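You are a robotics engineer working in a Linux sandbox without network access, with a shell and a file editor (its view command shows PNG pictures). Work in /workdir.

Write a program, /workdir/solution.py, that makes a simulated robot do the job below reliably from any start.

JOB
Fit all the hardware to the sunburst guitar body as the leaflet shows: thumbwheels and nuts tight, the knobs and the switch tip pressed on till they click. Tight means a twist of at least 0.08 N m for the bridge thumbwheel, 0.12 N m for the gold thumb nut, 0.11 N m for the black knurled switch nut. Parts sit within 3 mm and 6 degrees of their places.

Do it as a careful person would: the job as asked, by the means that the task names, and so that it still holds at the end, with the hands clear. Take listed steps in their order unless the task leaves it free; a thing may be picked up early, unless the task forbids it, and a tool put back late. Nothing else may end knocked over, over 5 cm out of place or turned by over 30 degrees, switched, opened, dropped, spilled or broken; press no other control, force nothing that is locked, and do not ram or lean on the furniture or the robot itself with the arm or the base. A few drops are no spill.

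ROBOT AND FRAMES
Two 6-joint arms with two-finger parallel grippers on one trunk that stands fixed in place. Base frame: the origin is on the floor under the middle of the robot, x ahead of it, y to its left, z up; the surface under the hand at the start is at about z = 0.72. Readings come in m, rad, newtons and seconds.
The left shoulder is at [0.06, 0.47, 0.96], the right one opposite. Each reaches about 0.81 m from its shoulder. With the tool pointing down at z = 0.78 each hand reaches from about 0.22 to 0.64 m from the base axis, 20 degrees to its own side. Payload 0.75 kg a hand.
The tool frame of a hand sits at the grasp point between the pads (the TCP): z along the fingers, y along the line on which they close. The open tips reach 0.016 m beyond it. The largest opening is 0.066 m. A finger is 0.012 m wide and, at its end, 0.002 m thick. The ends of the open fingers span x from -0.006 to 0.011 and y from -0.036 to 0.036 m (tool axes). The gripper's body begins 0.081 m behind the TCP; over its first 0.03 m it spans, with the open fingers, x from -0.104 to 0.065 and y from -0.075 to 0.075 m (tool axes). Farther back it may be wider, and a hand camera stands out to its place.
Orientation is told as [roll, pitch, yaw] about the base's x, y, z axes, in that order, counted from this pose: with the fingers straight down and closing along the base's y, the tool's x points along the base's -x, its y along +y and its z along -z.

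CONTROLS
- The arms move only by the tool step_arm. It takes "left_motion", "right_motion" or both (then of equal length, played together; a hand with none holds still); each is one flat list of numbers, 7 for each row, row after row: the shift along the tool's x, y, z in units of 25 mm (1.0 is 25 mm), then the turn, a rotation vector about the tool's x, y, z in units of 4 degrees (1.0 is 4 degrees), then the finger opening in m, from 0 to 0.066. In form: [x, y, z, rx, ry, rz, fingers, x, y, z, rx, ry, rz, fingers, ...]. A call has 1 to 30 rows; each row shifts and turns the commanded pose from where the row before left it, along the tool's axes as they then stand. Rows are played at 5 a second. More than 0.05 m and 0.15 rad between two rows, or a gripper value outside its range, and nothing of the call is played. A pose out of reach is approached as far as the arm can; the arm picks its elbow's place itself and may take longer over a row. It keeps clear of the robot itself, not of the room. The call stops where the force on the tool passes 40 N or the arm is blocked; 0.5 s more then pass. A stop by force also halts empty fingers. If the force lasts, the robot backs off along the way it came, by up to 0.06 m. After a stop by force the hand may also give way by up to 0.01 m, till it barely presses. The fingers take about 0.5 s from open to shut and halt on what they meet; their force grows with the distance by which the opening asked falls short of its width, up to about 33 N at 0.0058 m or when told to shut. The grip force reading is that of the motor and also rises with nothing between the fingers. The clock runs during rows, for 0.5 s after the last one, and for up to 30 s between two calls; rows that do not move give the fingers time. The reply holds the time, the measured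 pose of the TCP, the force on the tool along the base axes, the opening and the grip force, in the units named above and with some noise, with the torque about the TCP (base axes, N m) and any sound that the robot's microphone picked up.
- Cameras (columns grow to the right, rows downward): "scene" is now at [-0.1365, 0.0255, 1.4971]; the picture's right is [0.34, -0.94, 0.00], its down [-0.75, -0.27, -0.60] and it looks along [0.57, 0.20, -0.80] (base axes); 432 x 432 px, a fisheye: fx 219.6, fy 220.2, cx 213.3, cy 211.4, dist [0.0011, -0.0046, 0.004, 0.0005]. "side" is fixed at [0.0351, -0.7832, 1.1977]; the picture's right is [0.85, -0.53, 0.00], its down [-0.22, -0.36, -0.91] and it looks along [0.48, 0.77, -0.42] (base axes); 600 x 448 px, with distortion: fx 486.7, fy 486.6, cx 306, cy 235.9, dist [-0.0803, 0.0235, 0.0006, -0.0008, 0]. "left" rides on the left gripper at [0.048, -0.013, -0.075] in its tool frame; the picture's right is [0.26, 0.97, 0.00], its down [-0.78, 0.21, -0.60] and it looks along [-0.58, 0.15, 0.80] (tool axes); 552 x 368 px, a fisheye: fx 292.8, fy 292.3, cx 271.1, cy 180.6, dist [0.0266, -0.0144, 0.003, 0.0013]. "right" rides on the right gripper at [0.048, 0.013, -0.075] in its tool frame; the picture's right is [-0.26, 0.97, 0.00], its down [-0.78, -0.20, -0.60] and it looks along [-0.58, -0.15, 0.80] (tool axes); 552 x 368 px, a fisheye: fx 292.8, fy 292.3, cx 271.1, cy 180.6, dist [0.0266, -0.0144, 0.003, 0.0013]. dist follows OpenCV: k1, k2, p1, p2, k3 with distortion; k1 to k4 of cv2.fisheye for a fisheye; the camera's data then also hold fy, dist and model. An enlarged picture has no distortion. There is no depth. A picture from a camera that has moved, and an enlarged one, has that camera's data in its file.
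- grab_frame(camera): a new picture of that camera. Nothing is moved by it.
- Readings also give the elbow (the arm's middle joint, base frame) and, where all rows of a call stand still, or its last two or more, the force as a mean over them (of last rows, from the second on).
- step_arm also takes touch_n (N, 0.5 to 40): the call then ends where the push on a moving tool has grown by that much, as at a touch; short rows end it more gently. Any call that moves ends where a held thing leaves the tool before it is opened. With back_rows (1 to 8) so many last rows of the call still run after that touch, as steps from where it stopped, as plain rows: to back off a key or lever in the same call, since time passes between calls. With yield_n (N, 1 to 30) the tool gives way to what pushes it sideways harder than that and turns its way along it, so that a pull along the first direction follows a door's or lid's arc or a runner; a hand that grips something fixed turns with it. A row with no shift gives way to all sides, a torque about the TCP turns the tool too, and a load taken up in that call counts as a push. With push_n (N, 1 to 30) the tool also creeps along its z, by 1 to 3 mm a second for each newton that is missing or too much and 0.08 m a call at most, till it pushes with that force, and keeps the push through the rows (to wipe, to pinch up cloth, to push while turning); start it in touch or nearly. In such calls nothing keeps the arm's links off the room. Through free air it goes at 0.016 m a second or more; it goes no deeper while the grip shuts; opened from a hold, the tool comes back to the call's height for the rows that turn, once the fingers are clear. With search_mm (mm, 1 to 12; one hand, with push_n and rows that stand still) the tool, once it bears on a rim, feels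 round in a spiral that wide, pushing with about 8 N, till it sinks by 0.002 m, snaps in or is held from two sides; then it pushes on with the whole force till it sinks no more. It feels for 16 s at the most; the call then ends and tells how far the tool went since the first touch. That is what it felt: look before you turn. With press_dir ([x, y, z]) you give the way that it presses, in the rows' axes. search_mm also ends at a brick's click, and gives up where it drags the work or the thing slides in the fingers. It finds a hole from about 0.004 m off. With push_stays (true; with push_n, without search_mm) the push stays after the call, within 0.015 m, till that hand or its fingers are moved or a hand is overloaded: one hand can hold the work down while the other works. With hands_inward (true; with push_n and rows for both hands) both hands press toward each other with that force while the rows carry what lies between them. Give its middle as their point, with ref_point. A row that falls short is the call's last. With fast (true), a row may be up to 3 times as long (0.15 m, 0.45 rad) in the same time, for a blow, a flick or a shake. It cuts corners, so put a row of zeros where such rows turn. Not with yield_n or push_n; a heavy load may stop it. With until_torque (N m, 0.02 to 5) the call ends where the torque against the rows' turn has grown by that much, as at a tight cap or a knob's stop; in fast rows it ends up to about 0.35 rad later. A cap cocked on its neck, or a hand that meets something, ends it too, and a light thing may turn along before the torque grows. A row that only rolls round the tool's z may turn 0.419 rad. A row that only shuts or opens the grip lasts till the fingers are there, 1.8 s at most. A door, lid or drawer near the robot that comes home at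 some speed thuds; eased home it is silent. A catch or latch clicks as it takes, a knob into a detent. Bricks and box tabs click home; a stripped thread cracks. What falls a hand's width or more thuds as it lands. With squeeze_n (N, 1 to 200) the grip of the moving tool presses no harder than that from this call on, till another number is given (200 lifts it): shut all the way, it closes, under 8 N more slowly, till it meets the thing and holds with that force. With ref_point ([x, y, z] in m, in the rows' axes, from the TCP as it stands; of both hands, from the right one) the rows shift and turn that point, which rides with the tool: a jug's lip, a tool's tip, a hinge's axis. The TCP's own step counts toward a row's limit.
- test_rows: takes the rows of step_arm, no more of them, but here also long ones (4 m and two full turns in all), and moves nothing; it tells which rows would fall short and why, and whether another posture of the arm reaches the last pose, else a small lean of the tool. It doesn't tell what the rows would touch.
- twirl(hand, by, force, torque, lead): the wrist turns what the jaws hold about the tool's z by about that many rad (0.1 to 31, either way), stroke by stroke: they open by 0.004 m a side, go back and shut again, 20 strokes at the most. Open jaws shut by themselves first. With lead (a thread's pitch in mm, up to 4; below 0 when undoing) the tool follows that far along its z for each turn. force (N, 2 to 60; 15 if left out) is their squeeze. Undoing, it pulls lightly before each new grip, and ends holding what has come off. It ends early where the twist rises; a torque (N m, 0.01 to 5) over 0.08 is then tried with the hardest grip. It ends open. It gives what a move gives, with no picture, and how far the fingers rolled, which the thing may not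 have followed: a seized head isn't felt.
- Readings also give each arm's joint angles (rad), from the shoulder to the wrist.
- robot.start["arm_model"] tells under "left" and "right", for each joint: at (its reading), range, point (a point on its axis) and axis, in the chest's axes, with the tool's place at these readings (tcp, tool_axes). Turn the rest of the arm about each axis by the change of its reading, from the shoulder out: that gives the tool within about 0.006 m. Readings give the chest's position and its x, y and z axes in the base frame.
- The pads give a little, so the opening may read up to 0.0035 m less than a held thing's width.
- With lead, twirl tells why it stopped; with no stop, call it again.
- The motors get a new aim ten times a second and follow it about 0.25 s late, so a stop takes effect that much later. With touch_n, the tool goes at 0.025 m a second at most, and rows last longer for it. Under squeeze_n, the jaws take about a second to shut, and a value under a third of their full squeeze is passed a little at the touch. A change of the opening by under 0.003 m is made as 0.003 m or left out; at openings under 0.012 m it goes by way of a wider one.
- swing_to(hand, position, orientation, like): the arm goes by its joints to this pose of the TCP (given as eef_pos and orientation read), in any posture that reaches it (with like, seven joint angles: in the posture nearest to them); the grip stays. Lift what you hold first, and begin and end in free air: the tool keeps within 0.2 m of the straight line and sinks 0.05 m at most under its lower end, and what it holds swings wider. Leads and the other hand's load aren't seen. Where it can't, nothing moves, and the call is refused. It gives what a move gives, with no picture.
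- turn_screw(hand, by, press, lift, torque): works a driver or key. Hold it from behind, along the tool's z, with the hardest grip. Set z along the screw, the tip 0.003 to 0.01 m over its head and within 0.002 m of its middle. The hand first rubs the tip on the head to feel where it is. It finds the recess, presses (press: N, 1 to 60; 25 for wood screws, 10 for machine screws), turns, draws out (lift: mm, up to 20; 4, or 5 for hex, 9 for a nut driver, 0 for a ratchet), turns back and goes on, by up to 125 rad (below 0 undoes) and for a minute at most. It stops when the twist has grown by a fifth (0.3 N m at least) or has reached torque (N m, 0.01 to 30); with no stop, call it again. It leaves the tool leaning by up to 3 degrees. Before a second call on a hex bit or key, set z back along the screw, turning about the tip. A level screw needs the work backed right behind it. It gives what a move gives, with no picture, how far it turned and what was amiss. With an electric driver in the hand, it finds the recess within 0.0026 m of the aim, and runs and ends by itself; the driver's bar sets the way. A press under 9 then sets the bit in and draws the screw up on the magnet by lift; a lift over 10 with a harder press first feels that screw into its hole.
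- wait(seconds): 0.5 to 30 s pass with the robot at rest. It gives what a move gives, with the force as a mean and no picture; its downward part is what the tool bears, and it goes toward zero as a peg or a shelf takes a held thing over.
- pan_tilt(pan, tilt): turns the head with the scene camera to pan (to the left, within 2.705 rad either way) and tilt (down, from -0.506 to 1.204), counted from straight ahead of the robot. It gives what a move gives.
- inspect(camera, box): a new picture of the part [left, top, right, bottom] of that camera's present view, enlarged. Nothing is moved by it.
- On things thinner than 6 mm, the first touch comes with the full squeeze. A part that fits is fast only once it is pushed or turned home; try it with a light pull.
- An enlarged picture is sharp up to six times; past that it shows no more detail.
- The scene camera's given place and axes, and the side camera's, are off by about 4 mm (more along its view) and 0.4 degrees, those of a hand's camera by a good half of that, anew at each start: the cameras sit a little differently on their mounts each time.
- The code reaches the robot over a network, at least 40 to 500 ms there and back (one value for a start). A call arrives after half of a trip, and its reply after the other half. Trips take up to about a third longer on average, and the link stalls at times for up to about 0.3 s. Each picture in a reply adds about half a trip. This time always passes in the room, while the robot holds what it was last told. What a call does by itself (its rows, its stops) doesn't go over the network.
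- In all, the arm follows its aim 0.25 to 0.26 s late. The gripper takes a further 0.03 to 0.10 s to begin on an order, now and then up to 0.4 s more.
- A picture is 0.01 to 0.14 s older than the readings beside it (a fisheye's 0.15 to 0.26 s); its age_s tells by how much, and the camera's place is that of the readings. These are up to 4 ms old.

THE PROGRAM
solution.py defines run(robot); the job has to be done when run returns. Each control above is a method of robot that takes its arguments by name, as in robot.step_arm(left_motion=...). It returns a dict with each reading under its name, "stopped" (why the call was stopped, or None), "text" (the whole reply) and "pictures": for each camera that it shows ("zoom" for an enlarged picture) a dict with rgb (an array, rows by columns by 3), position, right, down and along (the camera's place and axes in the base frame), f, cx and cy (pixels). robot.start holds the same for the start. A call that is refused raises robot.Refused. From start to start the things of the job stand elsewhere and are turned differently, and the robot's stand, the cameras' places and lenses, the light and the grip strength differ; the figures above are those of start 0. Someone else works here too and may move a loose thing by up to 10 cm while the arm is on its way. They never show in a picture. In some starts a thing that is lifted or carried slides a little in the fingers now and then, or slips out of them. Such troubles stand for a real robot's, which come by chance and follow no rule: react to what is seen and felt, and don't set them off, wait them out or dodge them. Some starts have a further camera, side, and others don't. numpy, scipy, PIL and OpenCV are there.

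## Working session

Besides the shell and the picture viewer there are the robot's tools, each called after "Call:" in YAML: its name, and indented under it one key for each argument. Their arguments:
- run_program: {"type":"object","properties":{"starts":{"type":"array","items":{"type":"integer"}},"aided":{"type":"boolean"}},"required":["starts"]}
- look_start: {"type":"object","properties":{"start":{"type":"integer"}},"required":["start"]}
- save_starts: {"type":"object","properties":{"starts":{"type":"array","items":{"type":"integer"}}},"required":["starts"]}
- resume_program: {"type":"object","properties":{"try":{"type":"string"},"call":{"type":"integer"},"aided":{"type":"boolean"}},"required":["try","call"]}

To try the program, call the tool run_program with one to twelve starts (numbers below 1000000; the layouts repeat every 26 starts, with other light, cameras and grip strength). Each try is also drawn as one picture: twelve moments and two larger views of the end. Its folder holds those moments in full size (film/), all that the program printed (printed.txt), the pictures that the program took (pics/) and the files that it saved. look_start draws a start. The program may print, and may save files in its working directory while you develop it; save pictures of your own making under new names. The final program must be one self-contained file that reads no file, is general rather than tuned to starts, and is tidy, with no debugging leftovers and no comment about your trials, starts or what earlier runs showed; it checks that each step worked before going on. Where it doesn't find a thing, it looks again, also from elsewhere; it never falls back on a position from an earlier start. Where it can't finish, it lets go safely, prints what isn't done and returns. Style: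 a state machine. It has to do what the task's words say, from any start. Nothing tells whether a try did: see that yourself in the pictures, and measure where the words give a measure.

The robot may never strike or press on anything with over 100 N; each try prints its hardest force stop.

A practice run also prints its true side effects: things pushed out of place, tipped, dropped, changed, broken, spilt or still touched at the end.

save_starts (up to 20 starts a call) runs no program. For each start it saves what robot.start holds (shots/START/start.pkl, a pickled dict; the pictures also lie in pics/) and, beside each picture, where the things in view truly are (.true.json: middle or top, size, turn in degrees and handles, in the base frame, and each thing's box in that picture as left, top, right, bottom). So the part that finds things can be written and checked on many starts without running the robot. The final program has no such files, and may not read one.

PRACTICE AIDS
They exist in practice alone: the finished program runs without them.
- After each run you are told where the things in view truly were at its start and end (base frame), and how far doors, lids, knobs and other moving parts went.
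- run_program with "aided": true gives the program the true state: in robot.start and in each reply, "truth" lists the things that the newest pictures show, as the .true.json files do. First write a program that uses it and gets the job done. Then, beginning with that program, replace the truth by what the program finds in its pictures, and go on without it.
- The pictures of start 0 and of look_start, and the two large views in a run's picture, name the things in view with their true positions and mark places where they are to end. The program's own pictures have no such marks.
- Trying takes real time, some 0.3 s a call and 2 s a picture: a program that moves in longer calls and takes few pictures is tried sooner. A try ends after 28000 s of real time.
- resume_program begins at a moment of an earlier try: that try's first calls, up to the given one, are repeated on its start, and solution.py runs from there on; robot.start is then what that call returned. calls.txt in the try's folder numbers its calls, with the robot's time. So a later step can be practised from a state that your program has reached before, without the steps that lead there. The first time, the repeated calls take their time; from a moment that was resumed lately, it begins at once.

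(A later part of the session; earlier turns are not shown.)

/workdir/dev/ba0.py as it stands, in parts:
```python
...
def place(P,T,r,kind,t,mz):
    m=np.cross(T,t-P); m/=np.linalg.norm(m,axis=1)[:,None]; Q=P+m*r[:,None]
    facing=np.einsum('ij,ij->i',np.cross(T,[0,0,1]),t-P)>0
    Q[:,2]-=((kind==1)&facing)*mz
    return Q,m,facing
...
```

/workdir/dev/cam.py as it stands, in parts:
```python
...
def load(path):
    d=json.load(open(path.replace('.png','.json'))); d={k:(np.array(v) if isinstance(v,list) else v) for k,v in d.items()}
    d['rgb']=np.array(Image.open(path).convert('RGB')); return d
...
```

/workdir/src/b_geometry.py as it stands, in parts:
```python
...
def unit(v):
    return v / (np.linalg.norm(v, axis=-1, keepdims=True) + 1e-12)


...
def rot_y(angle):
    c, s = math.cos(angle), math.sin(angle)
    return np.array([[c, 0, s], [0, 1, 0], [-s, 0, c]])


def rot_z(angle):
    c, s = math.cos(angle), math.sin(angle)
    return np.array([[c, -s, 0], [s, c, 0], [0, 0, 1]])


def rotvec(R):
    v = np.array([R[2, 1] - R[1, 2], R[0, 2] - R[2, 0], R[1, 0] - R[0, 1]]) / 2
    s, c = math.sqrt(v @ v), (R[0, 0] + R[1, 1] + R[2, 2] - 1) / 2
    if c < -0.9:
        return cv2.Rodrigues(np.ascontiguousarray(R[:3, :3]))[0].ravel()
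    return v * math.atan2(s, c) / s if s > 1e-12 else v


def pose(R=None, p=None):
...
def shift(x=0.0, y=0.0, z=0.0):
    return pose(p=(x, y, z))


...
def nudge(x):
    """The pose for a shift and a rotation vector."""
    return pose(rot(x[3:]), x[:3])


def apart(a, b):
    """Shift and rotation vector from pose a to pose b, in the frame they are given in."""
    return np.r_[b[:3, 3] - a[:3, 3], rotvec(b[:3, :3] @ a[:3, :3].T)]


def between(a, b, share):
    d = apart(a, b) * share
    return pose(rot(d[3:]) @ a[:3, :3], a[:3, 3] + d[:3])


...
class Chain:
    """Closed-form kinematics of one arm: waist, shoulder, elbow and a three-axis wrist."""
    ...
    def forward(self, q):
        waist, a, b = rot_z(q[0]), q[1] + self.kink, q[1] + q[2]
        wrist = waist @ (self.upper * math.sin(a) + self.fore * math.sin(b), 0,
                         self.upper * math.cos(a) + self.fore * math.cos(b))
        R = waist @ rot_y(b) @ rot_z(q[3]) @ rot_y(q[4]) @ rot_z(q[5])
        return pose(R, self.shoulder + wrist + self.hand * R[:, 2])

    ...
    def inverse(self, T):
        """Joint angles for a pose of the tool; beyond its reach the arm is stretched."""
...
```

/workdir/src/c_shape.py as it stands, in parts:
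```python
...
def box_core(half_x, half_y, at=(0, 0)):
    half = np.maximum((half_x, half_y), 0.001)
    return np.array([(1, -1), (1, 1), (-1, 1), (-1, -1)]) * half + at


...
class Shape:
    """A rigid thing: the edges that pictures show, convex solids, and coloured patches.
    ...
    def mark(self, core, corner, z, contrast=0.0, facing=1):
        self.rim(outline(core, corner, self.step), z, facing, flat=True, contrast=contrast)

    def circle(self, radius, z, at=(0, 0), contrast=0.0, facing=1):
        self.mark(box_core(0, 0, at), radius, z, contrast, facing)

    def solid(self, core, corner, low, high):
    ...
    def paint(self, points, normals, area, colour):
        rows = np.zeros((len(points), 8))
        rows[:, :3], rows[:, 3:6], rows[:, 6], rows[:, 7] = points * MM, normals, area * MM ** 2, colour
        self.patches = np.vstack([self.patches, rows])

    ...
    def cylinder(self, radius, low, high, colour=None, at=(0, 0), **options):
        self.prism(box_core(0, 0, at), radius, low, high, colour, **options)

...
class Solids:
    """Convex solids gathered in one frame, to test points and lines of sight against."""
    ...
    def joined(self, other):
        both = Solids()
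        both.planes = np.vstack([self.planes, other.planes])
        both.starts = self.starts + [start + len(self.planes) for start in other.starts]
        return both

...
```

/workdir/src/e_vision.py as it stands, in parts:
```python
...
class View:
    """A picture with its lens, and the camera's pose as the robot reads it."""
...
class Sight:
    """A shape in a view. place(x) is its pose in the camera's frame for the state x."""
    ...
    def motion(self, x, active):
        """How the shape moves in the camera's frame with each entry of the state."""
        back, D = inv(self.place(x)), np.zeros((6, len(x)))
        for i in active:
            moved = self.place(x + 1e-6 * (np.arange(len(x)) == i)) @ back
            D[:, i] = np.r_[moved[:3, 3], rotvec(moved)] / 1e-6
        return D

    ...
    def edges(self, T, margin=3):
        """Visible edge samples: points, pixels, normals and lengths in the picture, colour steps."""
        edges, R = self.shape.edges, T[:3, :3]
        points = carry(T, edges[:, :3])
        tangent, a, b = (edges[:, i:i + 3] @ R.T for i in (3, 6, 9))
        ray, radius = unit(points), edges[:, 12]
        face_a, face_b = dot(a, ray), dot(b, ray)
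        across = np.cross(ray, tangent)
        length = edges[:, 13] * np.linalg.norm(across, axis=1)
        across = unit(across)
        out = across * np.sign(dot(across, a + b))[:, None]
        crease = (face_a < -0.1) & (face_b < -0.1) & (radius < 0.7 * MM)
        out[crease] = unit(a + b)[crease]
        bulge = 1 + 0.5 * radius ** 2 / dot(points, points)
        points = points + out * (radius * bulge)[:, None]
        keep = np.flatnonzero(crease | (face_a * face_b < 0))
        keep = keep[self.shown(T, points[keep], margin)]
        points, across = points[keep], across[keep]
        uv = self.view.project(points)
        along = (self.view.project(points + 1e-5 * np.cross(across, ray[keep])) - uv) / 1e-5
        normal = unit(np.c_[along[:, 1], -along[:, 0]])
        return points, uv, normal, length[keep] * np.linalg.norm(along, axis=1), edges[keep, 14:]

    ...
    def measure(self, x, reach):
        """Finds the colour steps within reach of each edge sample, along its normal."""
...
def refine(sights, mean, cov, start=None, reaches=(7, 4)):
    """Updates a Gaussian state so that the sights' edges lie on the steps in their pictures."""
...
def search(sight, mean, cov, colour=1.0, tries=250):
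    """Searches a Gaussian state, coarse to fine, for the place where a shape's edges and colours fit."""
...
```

```bash
cd /workdir; cat > src/d_models.py <<'EOF'


# ---------------------------------------------------------------- models (mm)

WOOD, FELT, LACQUER, DARK, CREAM, GOLD, STEEL, AMBER, WHITE, COPPER = range(10)
COLOURS = {WOOD: ((0.33, 0.78, 0.05), (0.2, 0.3, 0.5)), FELT: ((0.05, 0.05, -0.2), (0.2, 0.3, 0.5)),
           LACQUER: ((1.25, 0.8, -0.1), (0.45, 0.7, 0.5))}


def colour_likeness(f, colour):
    mean, width = COLOURS[colour]
    off = (f - np.float32(mean)) / np.float32(width)
    return np.exp(-0.5 * dot(off, off)) - 0.3


BOARD_HALF, MAT_HALF, BOARD_THICK, MAT_THICK = (175, 450), (165, 235), 9, 2
BODY_TOP, BODY_OFFSET = 44.7, (0, 6)
BODY_OUTLINE = np.array([
    (-59.5, 221.6), (-76.7, 217.2), (-93.6, 211.5), (-109.6, 203.4), (-124.6, 193.4), (-137.7, 181.0),
    (-148.6, 166.6), (-156.8, 150.5), (-162.2, 133.3), (-164.1, 115.5), (-163.4, 97.2), (-159.5, 79.1),
    (-153.6, 61.6), (-146.2, 44.4), (-137.7, 27.9), (-129.0, 12.1), (-116.6, -2.1), (-109.5, -19.3),
    (-105.4, -37.5), (-110.6, -55.6), (-114.8, -73.6), (-119.5, -91.7), (-128.9, -107.6), (-134.3, -125.6),
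    (-134.0, -144.4), (-129.8, -162.9), (-117.7, -177.2), (-103.3, -190.1), (-81.8, -186.1), (-69.9, -168.9),
    (-62.3, -151.1), (-55.7, -136.0), (-43.8, -129.1), (-28.3, -140.7), (-9.4, -146.3), (9.0, -145.8),
    (26.8, -143.5), (45.0, -143.4), (60.1, -149.9), (70.3, -166.5), (75.4, -184.4), (79.3, -201.9),
    (84.3, -219.4), (90.6, -234.7), (110.3, -244.6), (126.9, -229.8), (134.9, -211.4), (138.9, -192.8),
    (140.2, -174.1), (139.4, -155.4), (136.4, -137.1), (131.3, -119.3), (124.9, -102.0), (118.5, -84.9),
    (112.7, -67.3), (110.1, -49.2), (112.1, -31.9), (117.6, -15.4), (125.0, 0.7), (133.5, 16.8),
    (142.0, 33.3), (150.1, 50.2), (156.9, 67.8), (162.0, 86.1), (164.9, 105.0), (165.4, 124.1),
    (163.0, 142.8), (156.0, 161.2), (140.3, 168.9), (124.8, 165.1), (106.0, 161.0), (85.9, 163.6),
    (69.4, 173.9), (55.4, 186.2), (42.2, 198.8), (27.8, 210.5), (11.6, 219.1), (-5.8, 223.2),
    (-23.8, 224.9), (-41.8, 223.9)])
CAVITIES = ((0, 46, 35.3, 19.1), (0, 0, 32.8, 7.7), (0, -46, 35.3, 19.1), (0, -106.3, 25, 29.9))
JACK_HOLE = (-88.0, 185.8)
POSTS = ((-37, 102), (37, 102))
STUDS = ((-41, 148), (41, 148))
POTS = ((-85, 49), (-91, 118), (-131, 76), (-130, 144))
SWITCH = (86, -90)


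def hull_core(points):
    hull = cv2.approxPolyDP(cv2.convexHull(np.float32(points)), 3.0, True)[:, 0].astype(float)
    return hull if cv2.contourArea(np.float32(hull), True) > 0 else hull[::-1]


def depth_in_body(points):
    return np.array([cv2.pointPolygonTest(np.float32(BODY_OUTLINE), (float(x), float(y)), True) for x, y in points])


def board_shape():
    """The work board with its mat; the origin is the middle of the board's top."""
    shape = Shape(step=6.0)
    shape.mark(box_core(*BOARD_HALF), 0, 0, contrast=(0, 0.3, 1))
    shape.mark(box_core(*MAT_HALF), 0, MAT_THICK, contrast=(0, -0.3, -1))
    shape.edges[:, 14:] *= -1
    shape.solid(box_core(*BOARD_HALF), 0, -BOARD_THICK, 0)
    grid = np.mgrid[-160:161:32, -430:431:22].reshape(2, -1).T.astype(float)
    for colour, where in ((WOOD, abs(grid[:, 1]) > MAT_HALF[1] + 8), (FELT, abs(grid[:, 1]) < MAT_HALF[1] - 8)):
        shape.paint(np.c_[grid[where], np.full(where.sum(), 2)], UP, 32 * 22, colour)
    return shape


def body_shape():
    """The bare guitar body; the origin is the middle of the narrow cavity, on the top."""
    shape = Shape(step=2.5)
    ring = BODY_OUTLINE
    for _ in range(2):
        middle = (9 * (ring + np.roll(ring, -1, 0)) - np.roll(ring, 1, 0) - np.roll(ring, -2, 0)) / 16
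        ring = np.stack([ring, middle], 1).reshape(-1, 2)
    along = np.roll(ring, -1, 0) - np.roll(ring, 1, 0)
    shape.rim(np.c_[ring, unit(along)[:, ::-1] * (1, -1), np.linalg.norm(along, axis=1) / 2], 0, 1, 4.4,
              contrast=(-0.3, 0, 1))
    for x, y, half_x, half_y in CAVITIES:
        shape.mark(box_core(half_x, half_y, (x, y)), 0, 0, contrast=(1, 0.3, 0))
    shape.circle(7, 0, JACK_HOLE, contrast=(0.5, 0.3, 1))
    grid = np.mgrid[-160:161:20, -240:221:20].reshape(2, -1).T.astype(float)
    grid = grid[(depth_in_body(grid) > 22) & ((abs(grid[:, 0]) > 40) | (grid[:, 1] > 70))]
    shape.paint(np.c_[grid, np.zeros(len(grid))], UP, 400, LACQUER)
    return shape


def body_solids():
    shape = Shape()
    for spans in (((0, 17), (72, 80)), ((56, 73), (16, 17)), ((16, 38), (54, 57)), ((37, 55),)):
        shape.solid(hull_core(np.vstack([BODY_OUTLINE[a:b] for a, b in spans])), 0, MAT_THICK - BODY_TOP, -0.5)
    return shape.solids


def fittings_shape():
    """What stands on the bare body: posts, studs, pot shafts and the switch."""
    shape = Shape(step=1.0)
    for at in POSTS:
        shape.cylinder(4, 0, 1.5, at=at, foot=None)
        shape.cylinder(2, 1.5, 22, at=at, foot=None)
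    for at in STUDS:
        shape.cylinder(7, 0, 1.5, at=at, foot=None)
        shape.cylinder(3, 1.5, 22, at=at, foot=None)
    for at in POTS:
        shape.cylinder(7, 0, 2, at=at, foot=None)
        shape.cylinder(3, 2, 16, at=at, foot=None)
    shape.cylinder(6, 0, 10, at=SWITCH, foot=None)
    shape.cylinder(2, 10, 25, at=SWITCH, foot=None)
    return shape


TIP_REACH = 16.0
FINGER_TIP, FINGER_ROOT = (-3.5, 5.8, 1.5), (-14.0, 20.0, 14.0)


def finger_shape(side):
    """One finger in the tool's axes, its pad in the plane y = 0; side is the sign of its y."""
    shape = Shape(step=1.0)
    tip, root, base = (np.array([(low, 0, z), (high, 0, z), (high, side * thick, z), (low, side * thick, z)])
                       for (low, high, thick), z in ((FINGER_TIP, TIP_REACH), (FINGER_ROOT, -24.0),
                                                     ((-20.0, 34.0, 24.0), -45.0)))
    for near, far in ((tip, root), (root, base), (base, base - (0, 0, 36))):
        normals = unit(np.cross(np.roll(near, -1, 0) - near, near - far)) * side
        shape.solids.append(np.vstack([np.c_[normals, dot(normals, near)], (0, 0, 1, near[0, 2]),
                                       (0, 0, -1, -far[0, 2])]) * (1, 1, 1, MM))
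        if near is tip:
            for i in range(4):
                shape.line(tip[i], root[i], normals[i - 1], normals[i])
                shape.line(tip[i], tip[(i + 1) % 4], normals[i], UP)
    return shape
EOF
cat > src/f_world.py <<'EOF'


# ---------------------------------------------------------------- what is known of the world

class World:
    """One Gaussian estimate of the arms' and cameras' errors, the board's place and the body's place."""

    PLAY = 1.3e-3

    def __init__(self, start):
        chest = np.array(start["chest position"])
        self.chain = {side: Chain(start["arm_model"][side], chest) for side in SIDES}
        self.mount = {side: inv(tool_reading(start, side)) @ View(start["pictures"][side], side).read
                      for side in SIDES}
        mount = [2.5 * MM] * 3 + [0.3 * DEG] * 3
        blocks = {"head": [4 * MM] * 3 + [0.5 * DEG] * 3, "board": [0.08, 0.08, 3 * MM, 1.0 * DEG],
                  "body": [0.08, 0.08, 1.0 * DEG]}
        for side in SIDES:
            blocks.update({(side, "offset"): np.array([1.5, 1.5, 1.5, 2.5, 2.5, 2.5]) * DEG,
                           (side, "play"): [self.PLAY] * 6, (side, "mount"): mount})
        ends = np.cumsum([len(b) for b in blocks.values()])
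        self.at = {name: slice(end - len(b), end) for (name, b), end in zip(blocks.items(), ends)}
        self.x, self.cov = np.zeros(ends[-1]), np.diag(np.concatenate(list(blocks.values())) ** 2)
        self.x[self.at["board"]] = 0.5, 0.02, 0.729, 0
        self.x[self.at["body"]] = 0.5 + BODY_OFFSET[0] * MM, 0.02 + BODY_OFFSET[1] * MM, 0
        for i in (0, 1):
            a, b = self.at["board"].start + i, self.at["body"].start + i
            self.cov[a, b] = self.cov[b, a] = 0.08 ** 2 - 0.5 * (4 * MM) ** 2
        self.board_shape, self.body_shape, self.fittings = board_shape(), body_shape(), fittings_shape()
        self.body_solids = body_solids()
        self.fingers = {sign: finger_shape(sign) for sign in (1, -1)}
        self.balance = {camera: np.ones(3) for camera in (*SIDES, "scene")}
        self.parts = []

    def board(self, x=None):
        *place, turn = (self.x if x is None else x)[self.at["board"]]
        return pose(rot_z(turn), place)

    def body(self, x=None):
        x = self.x if x is None else x
        *place, turn = x[self.at["body"]]
        return pose(rot_z(turn), (*place, x[self.at["board"]][2] + BODY_TOP * MM))

    def offsets(self, side, x=None):
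        x = self.x if x is None else x
        return x[self.at[side, "offset"]] + x[self.at[side, "play"]]

    def tool(self, side, joints, x=None):
        """The true pose of a hand for the joint angles that it reads."""
        return self.chain[side].forward(joints + self.offsets(side, x))

    def lens(self, side, x=None):
        """The true pose of a hand's camera in its tool frame."""
        return self.mount[side] @ nudge((self.x if x is None else x)[self.at[side, "mount"]])

    def eye(self, view, x=None):
        if view.camera == "scene":
            return view.read @ nudge((self.x if x is None else x)[self.at["head"]])
        return self.tool(view.camera, view.joints, x) @ self.lens(view.camera, x)

    def view(self, picture, camera, gap=0.0):
        view = View(picture, camera, self.balance[camera])
        if camera != "scene":
            view.joints, view.gap = self.chain[camera].inverse(view.read @ inv(self.mount[camera])), gap
        return view

    def loosen(self, name, deviations):
        block = self.at[name]
        self.cov[block, block] += np.diag(np.square(deviations))

    def moved(self, side, change):
        """Joints that have moved have lost part of their former play."""
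        keep = np.ones(len(self.x))
        block = self.at[side, "play"]
        keep[block] = np.exp(-np.abs(change).sum() / 0.6) * np.where(abs(change) > 1e-3, 0.92, 1)
        self.x *= keep
        self.cov *= np.outer(keep, keep)
        self.loosen((side, "play"), self.PLAY * np.sqrt(1 - keep[block] ** 2))

    def finger_screens(self, view, margin):
        screens = Solids()
        if view.camera != "scene":
            for sign, finger in self.fingers.items():
                screens.add(finger.solids, inv(self.lens(view.camera)) @ shift(y=sign * view.gap / 2), margin)
        return screens

    def screens(self, view, but=None, margin=1.2 * MM):
        """What may hide things in a view: the fingers and the parts."""
        screens, back = self.finger_screens(view, margin), inv(self.eye(view))
        for part in self.parts:
            if part is not but and part.known:
                screens.add([part.kind.hull], back @ self.pose_of(part), margin)
        return screens

    def pose_of(self, part):
        return part.pose

    def fixed_sights(self, view):
        back, screens = inv(self.eye(view)), self.screens(view)
        on_body = lambda x: inv(self.eye(view, x)) @ self.body(x)
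        standing = Solids().add(self.fittings.solids, back @ self.body(), 1 * MM)
        bulk = Solids().add(self.body_solids, back @ self.body(), 6 * MM)
        return [Sight(view, self.body_shape, on_body, screens.joined(standing), 0.25 * MM),
                Sight(view, self.board_shape, lambda x: inv(self.eye(view, x)) @ self.board(x),
                      screens.joined(bulk), 0.5 * MM)]

    def doubt(self, sight):
        """By how many pixels a sight's edges may lie off where they are expected."""
        points = sight.edges(sight.place(self.x))[0]
        if len(points) < 4:
            return 0.0
        D = sight.motion(self.x, range(len(self.x)))
        cov, worst = D @ self.cov @ D.T, 0.0
        for point in points[::1 + len(points) // 5]:
            across = np.cross(np.eye(3), unit(point))
            rows = across @ np.hstack([np.eye(3), np.cross(np.eye(3), point).T])
            worst = max(worst, math.sqrt(np.trace(rows @ cov @ rows.T)) / np.linalg.norm(point))
        return worst * sight.view.focus[0]

    def update(self, sights, need=0.3):
        """Takes in the sights if the first one, which leads the search, is borne out; tells whether it is."""
        doubt = self.doubt(sights[0])
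        start = search(sights[0], self.x, self.cov) if doubt > 5 else None
        x, cov = refine(sights, self.x, self.cov, start, (12, 7, 4) if doubt > 5 else (8, 4))
        trace("update", sights[0].view.camera, "doubt", doubt, [(s.match, s.length) for s in sights])  #D
        if sights[0].match < need:
            return False
        self.x, self.cov = x, cov
        return True

    def finger_sights(self, view):
        return [Sight(view, finger, lambda x, y=sign * view.gap / 2: inv(self.lens(view.camera, x)) @ shift(y=y),
                      Solids().add(self.fingers[-sign].solids, inv(self.lens(view.camera)) @ shift(y=-sign * view.gap / 2)),
                      0.15 * MM) for sign, finger in self.fingers.items()]
EOF
cat > src/g_arm.py <<'EOF'


# ---------------------------------------------------------------- arms

SIDES = ("left", "right")
DOWN = np.diag([-1.0, 1.0, -1.0])
OPEN = 0.066


def tool_reading(reply, side):
    roll, pitch, yaw = reply[side + "_orientation"]
    return pose(rot_z(yaw) @ rot_y(pitch) @ rot((roll, 0, 0)) @ DOWN, reply[side + "_eef_pos"])


def hand_pose(point, bearing, tilt=0.0):
    """The tool at a point, its camera looking along a bearing, its fingers leaning that way by tilt."""
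    return pose(rot_z(bearing) @ rot_y(-tilt) @ DOWN, point)


class Arm:
    """One arm. Its joints trail their command by a friction band, which the rows make up for."""

    LAG_UP = np.array([1.5, 5.0, 7.0, 1.0, 2.5, 3.5]) * 1e-3
    LAG_DOWN = np.array([-1.5, -20.0, -6.0, -1.0, -2.5, -3.5]) * 1e-3

    def __init__(self, robot, world, side):
        self.robot, self.world, self.side, self.chain = robot, world, side, world.chain[side]
        self.joints = self.chain.inverse(tool_reading(robot.start, side))
        self.lag, self.opening = np.zeros(6), OPEN
        self.note(robot.start)

    def note(self, reply):
        joints = self.chain.inverse(tool_reading(reply, self.side))
        self.world.moved(self.side, joints - self.joints)
        self.lag = np.clip(self.lag - (joints - self.joints), self.LAG_DOWN, self.LAG_UP)
        self.joints, self.reply = joints, reply
        self.gap, self.force = reply[self.side + "_finger_gap"], np.array(reply[self.side + "_contact_force"])

    def tool(self):
        return self.world.tool(self.side, self.joints)

    def joints_for(self, T):
        return self.chain.inverse(T) - self.world.offsets(self.side)

    def bearing(self, point):
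        return math.atan2(point[1] - self.chain.shoulder[1], point[0] - self.chain.shoulder[0])

    def rows(self, path, openings):
        """Rows that lead the joints through a path, each joint pressed to the edge of its friction band."""
        rows, aim, joints, lag = [], self.chain.forward(self.joints + self.lag), self.joints, self.lag
        for goal, opening in zip(path, openings):
            change = goal - joints
            lag = np.clip(lag + 25 * change * np.minimum(abs(change) / 1e-3, 1), self.LAG_DOWN, self.LAG_UP)
            joints, ahead = goal, self.chain.forward(goal + lag)
            step = inv(aim) @ ahead
            rows += [*(step[:3, 3] / 0.025), *(rotvec(step) / (4 * DEG)), opening]
            aim = ahead
        self.lag = joints + lag - self.joints
        return [round(float(value), 5) for value in rows]

    def play(self, path, opening=None, rest=0, **options):
        """Runs a path of joint angles; returns why it was stopped, if it was."""
        self.opening = self.opening if opening is None else opening
        path = list(path) + [path[-1] if len(path) else self.joints] * rest
        for first in range(0, len(path), 30):
            piece = path[first:first + 30]
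            reply = self.robot.step_arm(**{self.side + "_motion": self.rows(piece, [self.opening] * len(piece))},
                                        **options)
            self.note(reply)
            trace(self.side, "t", reply["clock"], len(piece), "miss", apart(self.chain.forward(piece[-1]), self.chain.forward(self.joints)) * 1e3, "dq", (self.joints - piece[-1]) * 1e3, "F", self.force, "gap", self.gap, reply["stopped"], options or "", extra(reply))  #D
            if reply["stopped"]:
                return reply["stopped"]
        return None

    @staticmethod
    def shares(a, b, pace):
        """How far along a move each row gets; the last rows are shorter."""
        d = apart(a, b)
        count = max(np.linalg.norm(d[:3]) / pace, np.linalg.norm(d[3:]) / min(0.11, 4 * pace), 1)
        steps = np.ones(math.ceil(count))
        if count > 1.5:
            steps = np.r_[0.5, steps[1:], 0.5, 0.2]
        return np.cumsum(steps) / steps.sum()

    def line(self, goal, pace=0.03, start=None):
        """Joint angles along a straight move of the true tool."""
        start = self.tool() if start is None else start
        return [self.joints_for(between(start, goal, share)) for share in self.shares(start, goal, pace)]

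    def sweep(self, goal, start=None):
        """Joint angles along a move by the joints that does not sink below its straight line."""
        start = self.tool() if start is None else start
        a, b = self.chain.inverse(start), self.chain.inverse(goal)
        fine = [self.chain.forward(a + (b - a) * share) for share in np.linspace(0, 1, 9)]
        steps = np.array([apart(p, q) for p, q in zip(fine, fine[1:])])
        count = 8 * max(np.linalg.norm(steps[:, :3], axis=1).max() / 0.034, np.linalg.norm(steps[:, 3:], axis=1).max() / 0.115)
        path = []
        for share in self.shares(shift(), shift(count * 0.03), 0.03):
            T = self.chain.forward(a + (b - a) * share)
            T[2, 3] = max(T[2, 3], start[2, 3] + share * (goal[2, 3] - start[2, 3]))
            path.append(self.joints_for(T))
        return path

    def go(self, goal, pace=0.03, **options):
        return self.play(self.line(goal, pace), **options)

    def picture(self, box=None):
        reply = self.robot.grab_frame(camera=self.side) if box is None else self.robot.inspect(camera=self.side, box=box)
        view = self.world.view(next(iter(reply["pictures"].values())), self.side, self.gap)
        keep_picture(view, self.world)  #D
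        return view
EOF
cat > src/y_debug.py <<'EOF'
import pickle, time, os
np.set_printoptions(precision=1, suppress=True, linewidth=220)
_log = [None]
def _fmt(v):
    if isinstance(v, (float, np.floating)): return "%.3g" % v if abs(v) < 100 else "%.0f" % v
    if isinstance(v, (list, tuple)): return "(" + " ".join(_fmt(u) for u in v) + ")"
    return str(v)
def trace(*a):
    if _log[0] is None: _log[0] = open("log.txt", "a", buffering=1)
    print(*[_fmt(v) for v in a], file=_log[0])
_KNOWN = ("clock", "left_", "right_", "chest", "head pan")
def extra(reply):
    return " | ".join(l for l in reply["text"].split("\n") if l.strip() and not l.startswith(_KNOWN))
_count = [0]
def keep_picture(view, world, tag=""):
    _count[0] += 1; view.number = _count[0]
    trace("picture", view.number, view.camera, float(view.focus[0]), tag)
    os.makedirs("v", exist_ok=True)
    d = {k: v for k, v in view.__dict__.items() if k not in ("smooth", "maps", "rgb")}
    d["png"] = cv2.imencode(".png", view.rgb, [cv2.IMWRITE_PNG_COMPRESSION, 1])[1]
    parts = [{k: (v.name if k == "kind" else v) for k, v in p.__dict__.items()} for p in world.parts]
    pickle.dump((d, world.x, world.cov, world.mount, world.balance, parts, tag), open("v/%04d.pkl" % view.number, "wb"))
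def overlay(sights, x, scale=1):
    im = np.ascontiguousarray(sights[0].view.rgb.copy())
    im = (255 * (im / 255.) ** .75).astype(np.uint8)
    if scale != 1: im = cv2.resize(im, None, fx=scale, fy=scale, interpolation=cv2.INTER_CUBIC)
    for s in sights:
        uv = s.edges(s.place(x))[1]
        for u in (uv + .5) * scale - .5: cv2.circle(im, tuple(int(round(c * 8)) for c in u), 6, (0, 255, 0), -1, cv2.LINE_AA, 3)
    return im
def show(sights, x, tag=""):
    im = overlay(sights, x); n = getattr(sights[0].view, "number", 0)
    cv2.putText(im, "%d %s %s" % (n, tag, " ".join("%.2f" % s.match for s in sights)), (3, 14), 0, .5, (0, 255, 255), 1)
    os.makedirs("o", exist_ok=True); cv2.imwrite("o/%04d_%s.jpg" % (n, tag.replace(" ", "_")), im[..., ::-1], [cv2.IMWRITE_JPEG_QUALITY, 88])
EOF
cat > dev/build.py <<'EOF'
"""build.py [extra.py] | --final"""
import sys,glob,re
def source(final=False,extra=None):
    files=sorted(glob.glob('/workdir/src/*.py'))
    if final: files=[f for f in files if 'y_debug' not in f]
    s=''.join(open(f).read() for f in files)
    if final: s=''.join(l for l in s.splitlines(True) if not l.rstrip().endswith('#D'))
    if extra: s+='\n\n'+open(extra).read()
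    return s
if __name__=='__main__':
    a=sys.argv[1:]; s=source('--final' in a,next((x for x in a if x.endswith('.py')),None))
    compile(s,'solution.py','exec'); open('/workdir/solution.py','w').write(s); print(len(s.splitlines()),'lines')
EOF
cat > dev/lib.py <<'EOF'
import sys,os; sys.path.insert(0,'/workdir/dev')
os.environ['OPENBLAS_NUM_THREADS']='1'
import build
open('/tmp/sol_dev.py','w').write(build.source()); exec(compile(build.source(),'/tmp/sol_dev.py','exec'))
import glob
from PIL import Image
_log[0]=sys.stdout
START=pickle.load(open('/workdir/shots/0/start.pkl','rb'))
def sheet(ims,out='/tmp/m1.png',cols=3,w=None):
    if w: ims=[cv2.resize(i,(w,i.shape[0]*w//i.shape[1]),interpolation=cv2.INTER_AREA) for i in ims]
    H=max(i.shape[0] for i in ims); W=max(i.shape[1] for i in ims); M=np.zeros((H*((len(ims)+cols-1)//cols),W*cols,3),np.uint8)
    for k,i in enumerate(ims): M[k//cols*H:k//cols*H+i.shape[0],k%cols*W:k%cols*W+i.shape[1]]=i
    Image.fromarray(M).save(out)
def load_view(run,n,world=None):
    d,x,cov,mount,balance,parts,tag=pickle.load(open(f'/workdir/runs/{run}/v/{n:04d}.pkl','rb'))
    w=world or World(START); w.x,w.cov,w.mount,w.balance=x,cov,mount,balance
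    v=View.__new__(View); v.__dict__.update(d); v.rgb=cv2.imdecode(d['png'],1); del v.png; v.maps={}; v.tag=tag
    v.smooth=cv2.GaussianBlur(v.rgb.astype(np.float32)*np.float32(balance[v.camera]),(0,0),.8)
    if 'Part' in globals():
        w.parts=[]
        for p in parts:
            q=Part.__new__(Part); q.__dict__.update(p); q.kind=KINDS[p['kind']]; w.parts.append(q)
    return v,w
EOF
cat > /tmp/t.py <<'EOF'
exec(open('/workdir/dev/lib.py').read())
# finger model fit
V=[]
for s in (0,10):
    d=pickle.load(open(f'runs/011_start{s}/data.pkl','rb')); w=World(d['start'])
    for h in SIDES:
        V.append((w,h,[w.view(l['pic'],h,l['r'][h+'_finger_gap']) for l in d['log'][:24] if l['hand']==h and l['box'] and l['r'][h+'_finger_gap']>.015]))
th=np.array(FINGER_TIP+FINGER_ROOT)
def setm(th):
    global FINGER_TIP,FINGER_ROOT
    FINGER_TIP,FINGER_ROOT=tuple(th[:3]),tuple(th[3:]); return {s:finger_shape(s) for s in (1,-1)}
for it in range(1):
  ims=[]
  for w,h,vs in V:
    w.fingers=setm(th); S=sum([w.finger_sights(v) for v in vs],[])
    t=time.time(); x=search(S[4],w.x,w.cov,colour=0); t1=time.time(); x,c=refine(S,w.x,w.cov,x,(20,12,7,4)); print(h,x[w.at[h,'mount']]*1e3,[round(s.match,2) for s in S],t1-t,time.time()-t1)
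    ims+=[overlay(S[0:2],x),overlay(S[6:8],x)]
sheet(ims[:6])
EOF
python3 /tmp/t.py
```

```text
left [ -6.7  -3.1  -0.1 -22.5  48.2  10.7] [np.float64(0.62), np.float64(0.32), np.float64(0.62), np.float64(0.25), np.float64(0.55), np.float64(0.63), np.float64(0.33), np.float64(0.29)] 0.09204435348510742 0.06576323509216309
right [ -2.2  -6.6   7.2 -62.8  12.9  -3.1] [np.float64(0.29), np.float64(0.34), np.float64(0.3), np.float64(0.27), np.float64(0.37), np.float64(0.24), np.float64(0.6), np.float64(0.25)] 0.05603146553039551 0.08862495422363281
left [ -4.9  -0.2   1.  -20.2  44.8  17.6] [np.float64(0.63), np.float64(0.28), np.float64(0.64), np.float64(0.33), np.float64(0.5), 0.0, np.float64(0.37), 0.0] 0.06510353088378906 0.06110501289367676
right [ -4.2  -5.2   8.4 -75.6  21.8   5.3] [np.float64(0.24), np.float64(0.26), np.float64(0.31), np.float64(0.27), np.float64(0.32), np.float64(0.25), np.float64(0.47), np.float64(0.28)] 0.04648232460021973 0.07377004623413086
```

View /tmp/m1.png

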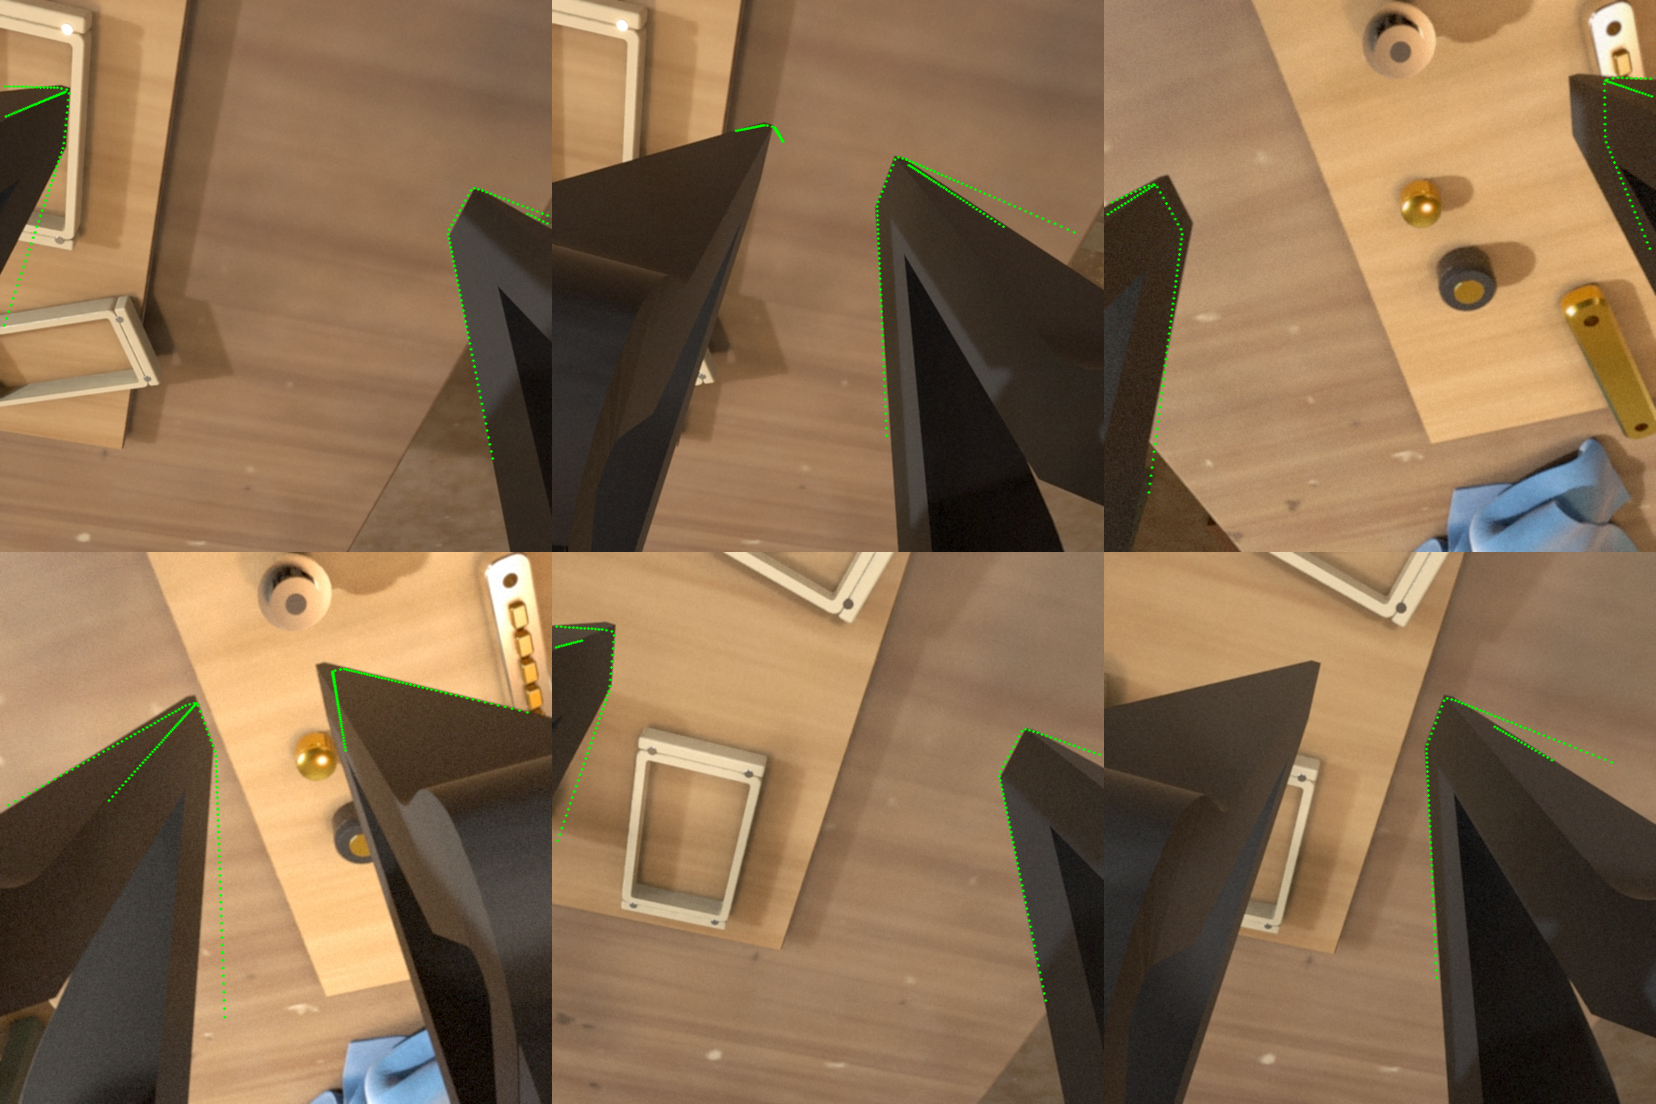

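```bash
cd /workdir; python3 - <<'EOF'
import re
p='src/e_vision.py'; s=open(p).read()
old=s[s.index("        across = unit(across)\n"):s.index("        bulge = ")]
new='''        silhouette = face_a * face_b < 0
        across = unit(across) * np.where(silhouette & (dot(across, a + b) > 0), 1, -1)[:, None]
        crease = (np.maximum(face_a, face_b) < -0.1) & (radius < 0.7 * MM)
        crease &= ~edges[:, 14:].any(1) | (face_a == face_b)
        out = np.where(crease[:, None], unit(a + b), across)
'''
s=s.replace(old,new).replace("crease | (face_a * face_b < 0)","crease | silhouette").replace("np.cross(across, ray[keep])","np.cross(ray[keep], across)")
s=s.replace("        points, across = points[keep], across[keep]\n","        points, across = points[keep], across[keep]\n        self.kept = keep  #D\n")
open(p,'w').write(s)
p='src/d_models.py'; s=open(p).read()
s=s.replace("normals[i - 1], normals[i])","normals[i - 1], normals[i], contrast=(0, 0, 1))").replace("normals[i], UP)","normals[i], UP, contrast=(0, 0, 1))")
s=s.replace("FINGER_TIP, FINGER_ROOT = (-3.5, 5.8, 1.5), (-14.0, 20.0, 14.0)","FINGER_TIP, FINGER_ROOT = (-3.5, 5.8, 1.5), (-11.0, 18.0, 11.0)")
open(p,'w').write(s)
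EOF
cat > dev/shapefit.py <<'EOF'
def fit_shape(build,th0,sig,groups,reaches=(14,10,7,5,4,4),quiet=False):
    """groups: dicts mean,cov,x,make(shape)->sights (x is updated in place). build(th)->shape object handed to make."""
    th=np.array(th0,float); th0=th.copy(); sig=np.ones(len(th))*sig; K=len(th)
    for reach in reaches:
        shp=build(th); alt=[build(th+1e-3*e) for e in np.eye(K)]; G=[]
        for g in groups:
            S=g['make'](shp); A=[g['make'](a) for a in alt]; act=np.flatnonzero(np.diag(g['cov'])); items=[]
            for i,s in enumerate(S):
                if not s.measure(g['x'],reach): continue
                uv,n=s.drawn; kept=s.kept; T=s.place(g['x']); Jt=np.zeros((len(uv),K))
                for k in range(K):
                    a=A[k][i]
                    if a.shape is s.shape or len(a.shape.edges)!=len(s.shape.edges) or np.array_equal(a.shape.edges,s.shape.edges): continue
                    a.shown=lambda T,p,m:np.arange(len(p)); u2=a.edges(T)[1]; both,i1,i2=np.intersect1d(kept,a.kept,return_indices=True); Jt[i1,k]=dot(u2[i2]-uv[i1],n[i1])/1e-3
                Jt[abs(Jt)>200]=0
                items.append((s,s.rows@s.motion(g['x'],act),Jt))
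            G.append(items); g['sights']=S; g['dx']=np.zeros(len(g['x']))
        dth=np.zeros(K)
        for width in reach*np.array([.5,.35,.22,.12,.06]):
            Hs=np.diag(1/sig**2); gs=(th0-th)/sig**2; back=[]
            for g,items in zip(groups,G):
                n=len(g['x']); H=np.zeros((n+K,n+K)); b=np.zeros(n+K)
                for s,Jx,Jt in items:
                    J=np.hstack([Jx,Jt]); miss=s.offsets-(J@np.r_[g['dx'],dth])[:,None]; w=s.strength*np.exp(-.5*(miss/np.hypot(width,s.noise)[:,None])**2); tot=w.sum(1); tg=dot(w,s.offsets)/(tot+1e-9)
                    W=J.T*(.3*s.share*tot/(tot+.25)/(s.noise**2+.25*width**2)); H+=W@J; b+=W@tg
                    s.match=(s.strength*np.exp(-.5*(miss/(1.3*s.noise[:,None]))**2)).max(1)@s.lengths/s.length
                Gn=np.linalg.inv(np.eye(n)+g['cov']@H[:n,:n]); C=Gn@g['cov']; d0=Gn@(g['cov']@b[:n]+g['mean']-g['x'])
                Hs+=H[n:,n:]-H[n:,:n]@C@H[:n,n:]; gs+=b[n:]-H[n:,:n]@d0; back.append((d0,C@H[:n,n:]))
            dth=np.linalg.solve(Hs,gs)
            for g,(d0,M) in zip(groups,back): g['dx']=d0-M@dth
        th=th+dth
        for g in groups: g['x']=g['x']+g['dx']
    if not quiet: print('match',np.round(np.mean([s.match for g in groups for s in g['sights'] if s.length>20]),3))
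    return th,np.sqrt(np.diag(np.linalg.inv(Hs)))
EOF
cat > /tmp/t.py <<'EOF'
exec(open('/workdir/dev/lib.py').read()); exec(open('/workdir/dev/shapefit.py').read())
np.set_printoptions(precision=2)
V=[]
for s in (0,10):
    d=pickle.load(open(f'runs/011_start{s}/data.pkl','rb'))
    for h in SIDES:
        w=World(d['start']); V.append((w,h,[w.view(l['pic'],h,l['r'][h+'_finger_gap']) for l in d['log'][:24] if l['hand']==h and l['r'][h+'_finger_gap']>.015 and l['box']]))
th=np.array(FINGER_TIP+FINGER_ROOT)
def setm(th):
    global FINGER_TIP,FINGER_ROOT
    FINGER_TIP,FINGER_ROOT=tuple(th[:3]),tuple(th[3:]); F={s:finger_shape(s) for s in (1,-1)}
    for f in F.values(): f.solids=f.solids[:1]
    return F
G=[]
for w,h,vs in V:
    def make(F,w=w,vs=vs):
        w.fingers=F; return sum([w.finger_sights(v) for v in vs],[])
    G.append(dict(mean=w.x,cov=w.cov,x=w.x.copy(),make=make))
th,sd=fit_shape(setm,th,4,G,(40,30,20,20,14,10,7,5,4)); print(th,sd); ims=[]
for g,(w,h,vs) in zip(G,V):
    S=g['sights'];x=g['x']; print(h,w.lens(h,x)[:3,3]*1e3,x[w.at[h,'mount']]*1e3,np.array([s.match for s in S])); ims+=[overlay(S[0:2],x),overlay(S[6:8],x)]
sheet(ims[:6])
EOF
python3 /tmp/t.py
```

```text
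match 0.644
[-2.91  7.22  1.39 -7.86 15.98 17.07] [1.08 1.08 0.17 1.07 1.07 0.38]
left [ 48.72 -12.76 -75.63] [-0.16 -1.17 -1.18  3.14 -7.35 -5.92] [0.43 0.86 0.57 0.5  0.89 0.52 0.61 0.66]
right [ 47.83  11.91 -77.67] [-0.6   1.57 -2.89  3.26  5.5   0.21] [0.83 0.46 0.52 0.65 0.53 0.88 0.77 0.59]
left [ 46.68 -11.78 -75.53] [ 1.12  1.55  0.31  0.62 -5.19 -6.58] [0.44 0.9  0.57 0.53 0.87 0.51 0.59 0.74]
right [ 46.01  10.04 -75.83] [-1.74  2.88  0.86 -1.82  2.47  5.13] [0.93 0.47 0.56 0.63 0.54 0.9  0.53 0.62]
```

View /tmp/m1.png

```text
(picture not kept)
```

```bash
cd /workdir; python3 - <<'EOF'
p='src/d_models.py'; s=open(p).read()
s=s.replace("FINGER_TIP, FINGER_ROOT = (-3.5, 5.8, 1.5), (-11.0, 18.0, 11.0)","FINGER_TIP, FINGER_ROOT = (-2.9, 7.2, 0.0, 1.4), (-9.0, 17.0, 2.0, 17.0)")
old=s[s.index("    tip, root, base = (np"):s.index("    for near, far in")]
new='''    tip, root, base = (np.array([(low, inner, z), (high, inner, z), (high, outer, z), (low, outer, z)]) * (1, side, 1)
                       for (low, high, inner, outer), z in ((FINGER_TIP, TIP_REACH), (FINGER_ROOT, -24.0),
                                                            ((-14.0, 32.0, 3.0, 24.0), -42.0)))
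'''
s=s.replace(old,new); open(p,'w').write(s)
EOF
sed -i 's/tuple(th\[:3\]),tuple(th\[3:\])/tuple(th[:4]),tuple(th[4:])/' /tmp/t.py; python3 /tmp/t.py
```

```text
match 0.868
[ -1.78   8.23  -0.07   1.6  -16.04  15.95   3.89  19.7 ] [1.08 1.08 0.04 0.14 1.08 1.07 0.07 0.41]
left [ 49.77 -13.98 -75.27] [-1.07 -2.44 -1.69 -0.7   2.35 -2.85] [0.68 0.95 0.77 0.93 0.9  0.91 0.89 0.71]
right [ 48.64  13.18 -77.39] [ 0.42  0.51 -3.33  1.73 -4.99 -3.08] [0.91 0.9  0.86 0.93 0.85 0.92 0.72 0.9 ]
left [ 47.51 -12.99 -75.23] [ 0.15  0.47 -0.12 -1.17  5.1  -3.16] [0.88 0.9  0.87 0.9  0.89 0.87 0.87 0.87]
right [ 46.86  10.74 -75.6 ] [-1.28  1.94  0.45 -2.39 -3.31  2.11] [0.93 0.7  0.94 0.84 0.93 0.93 0.84 0.9 ]
```

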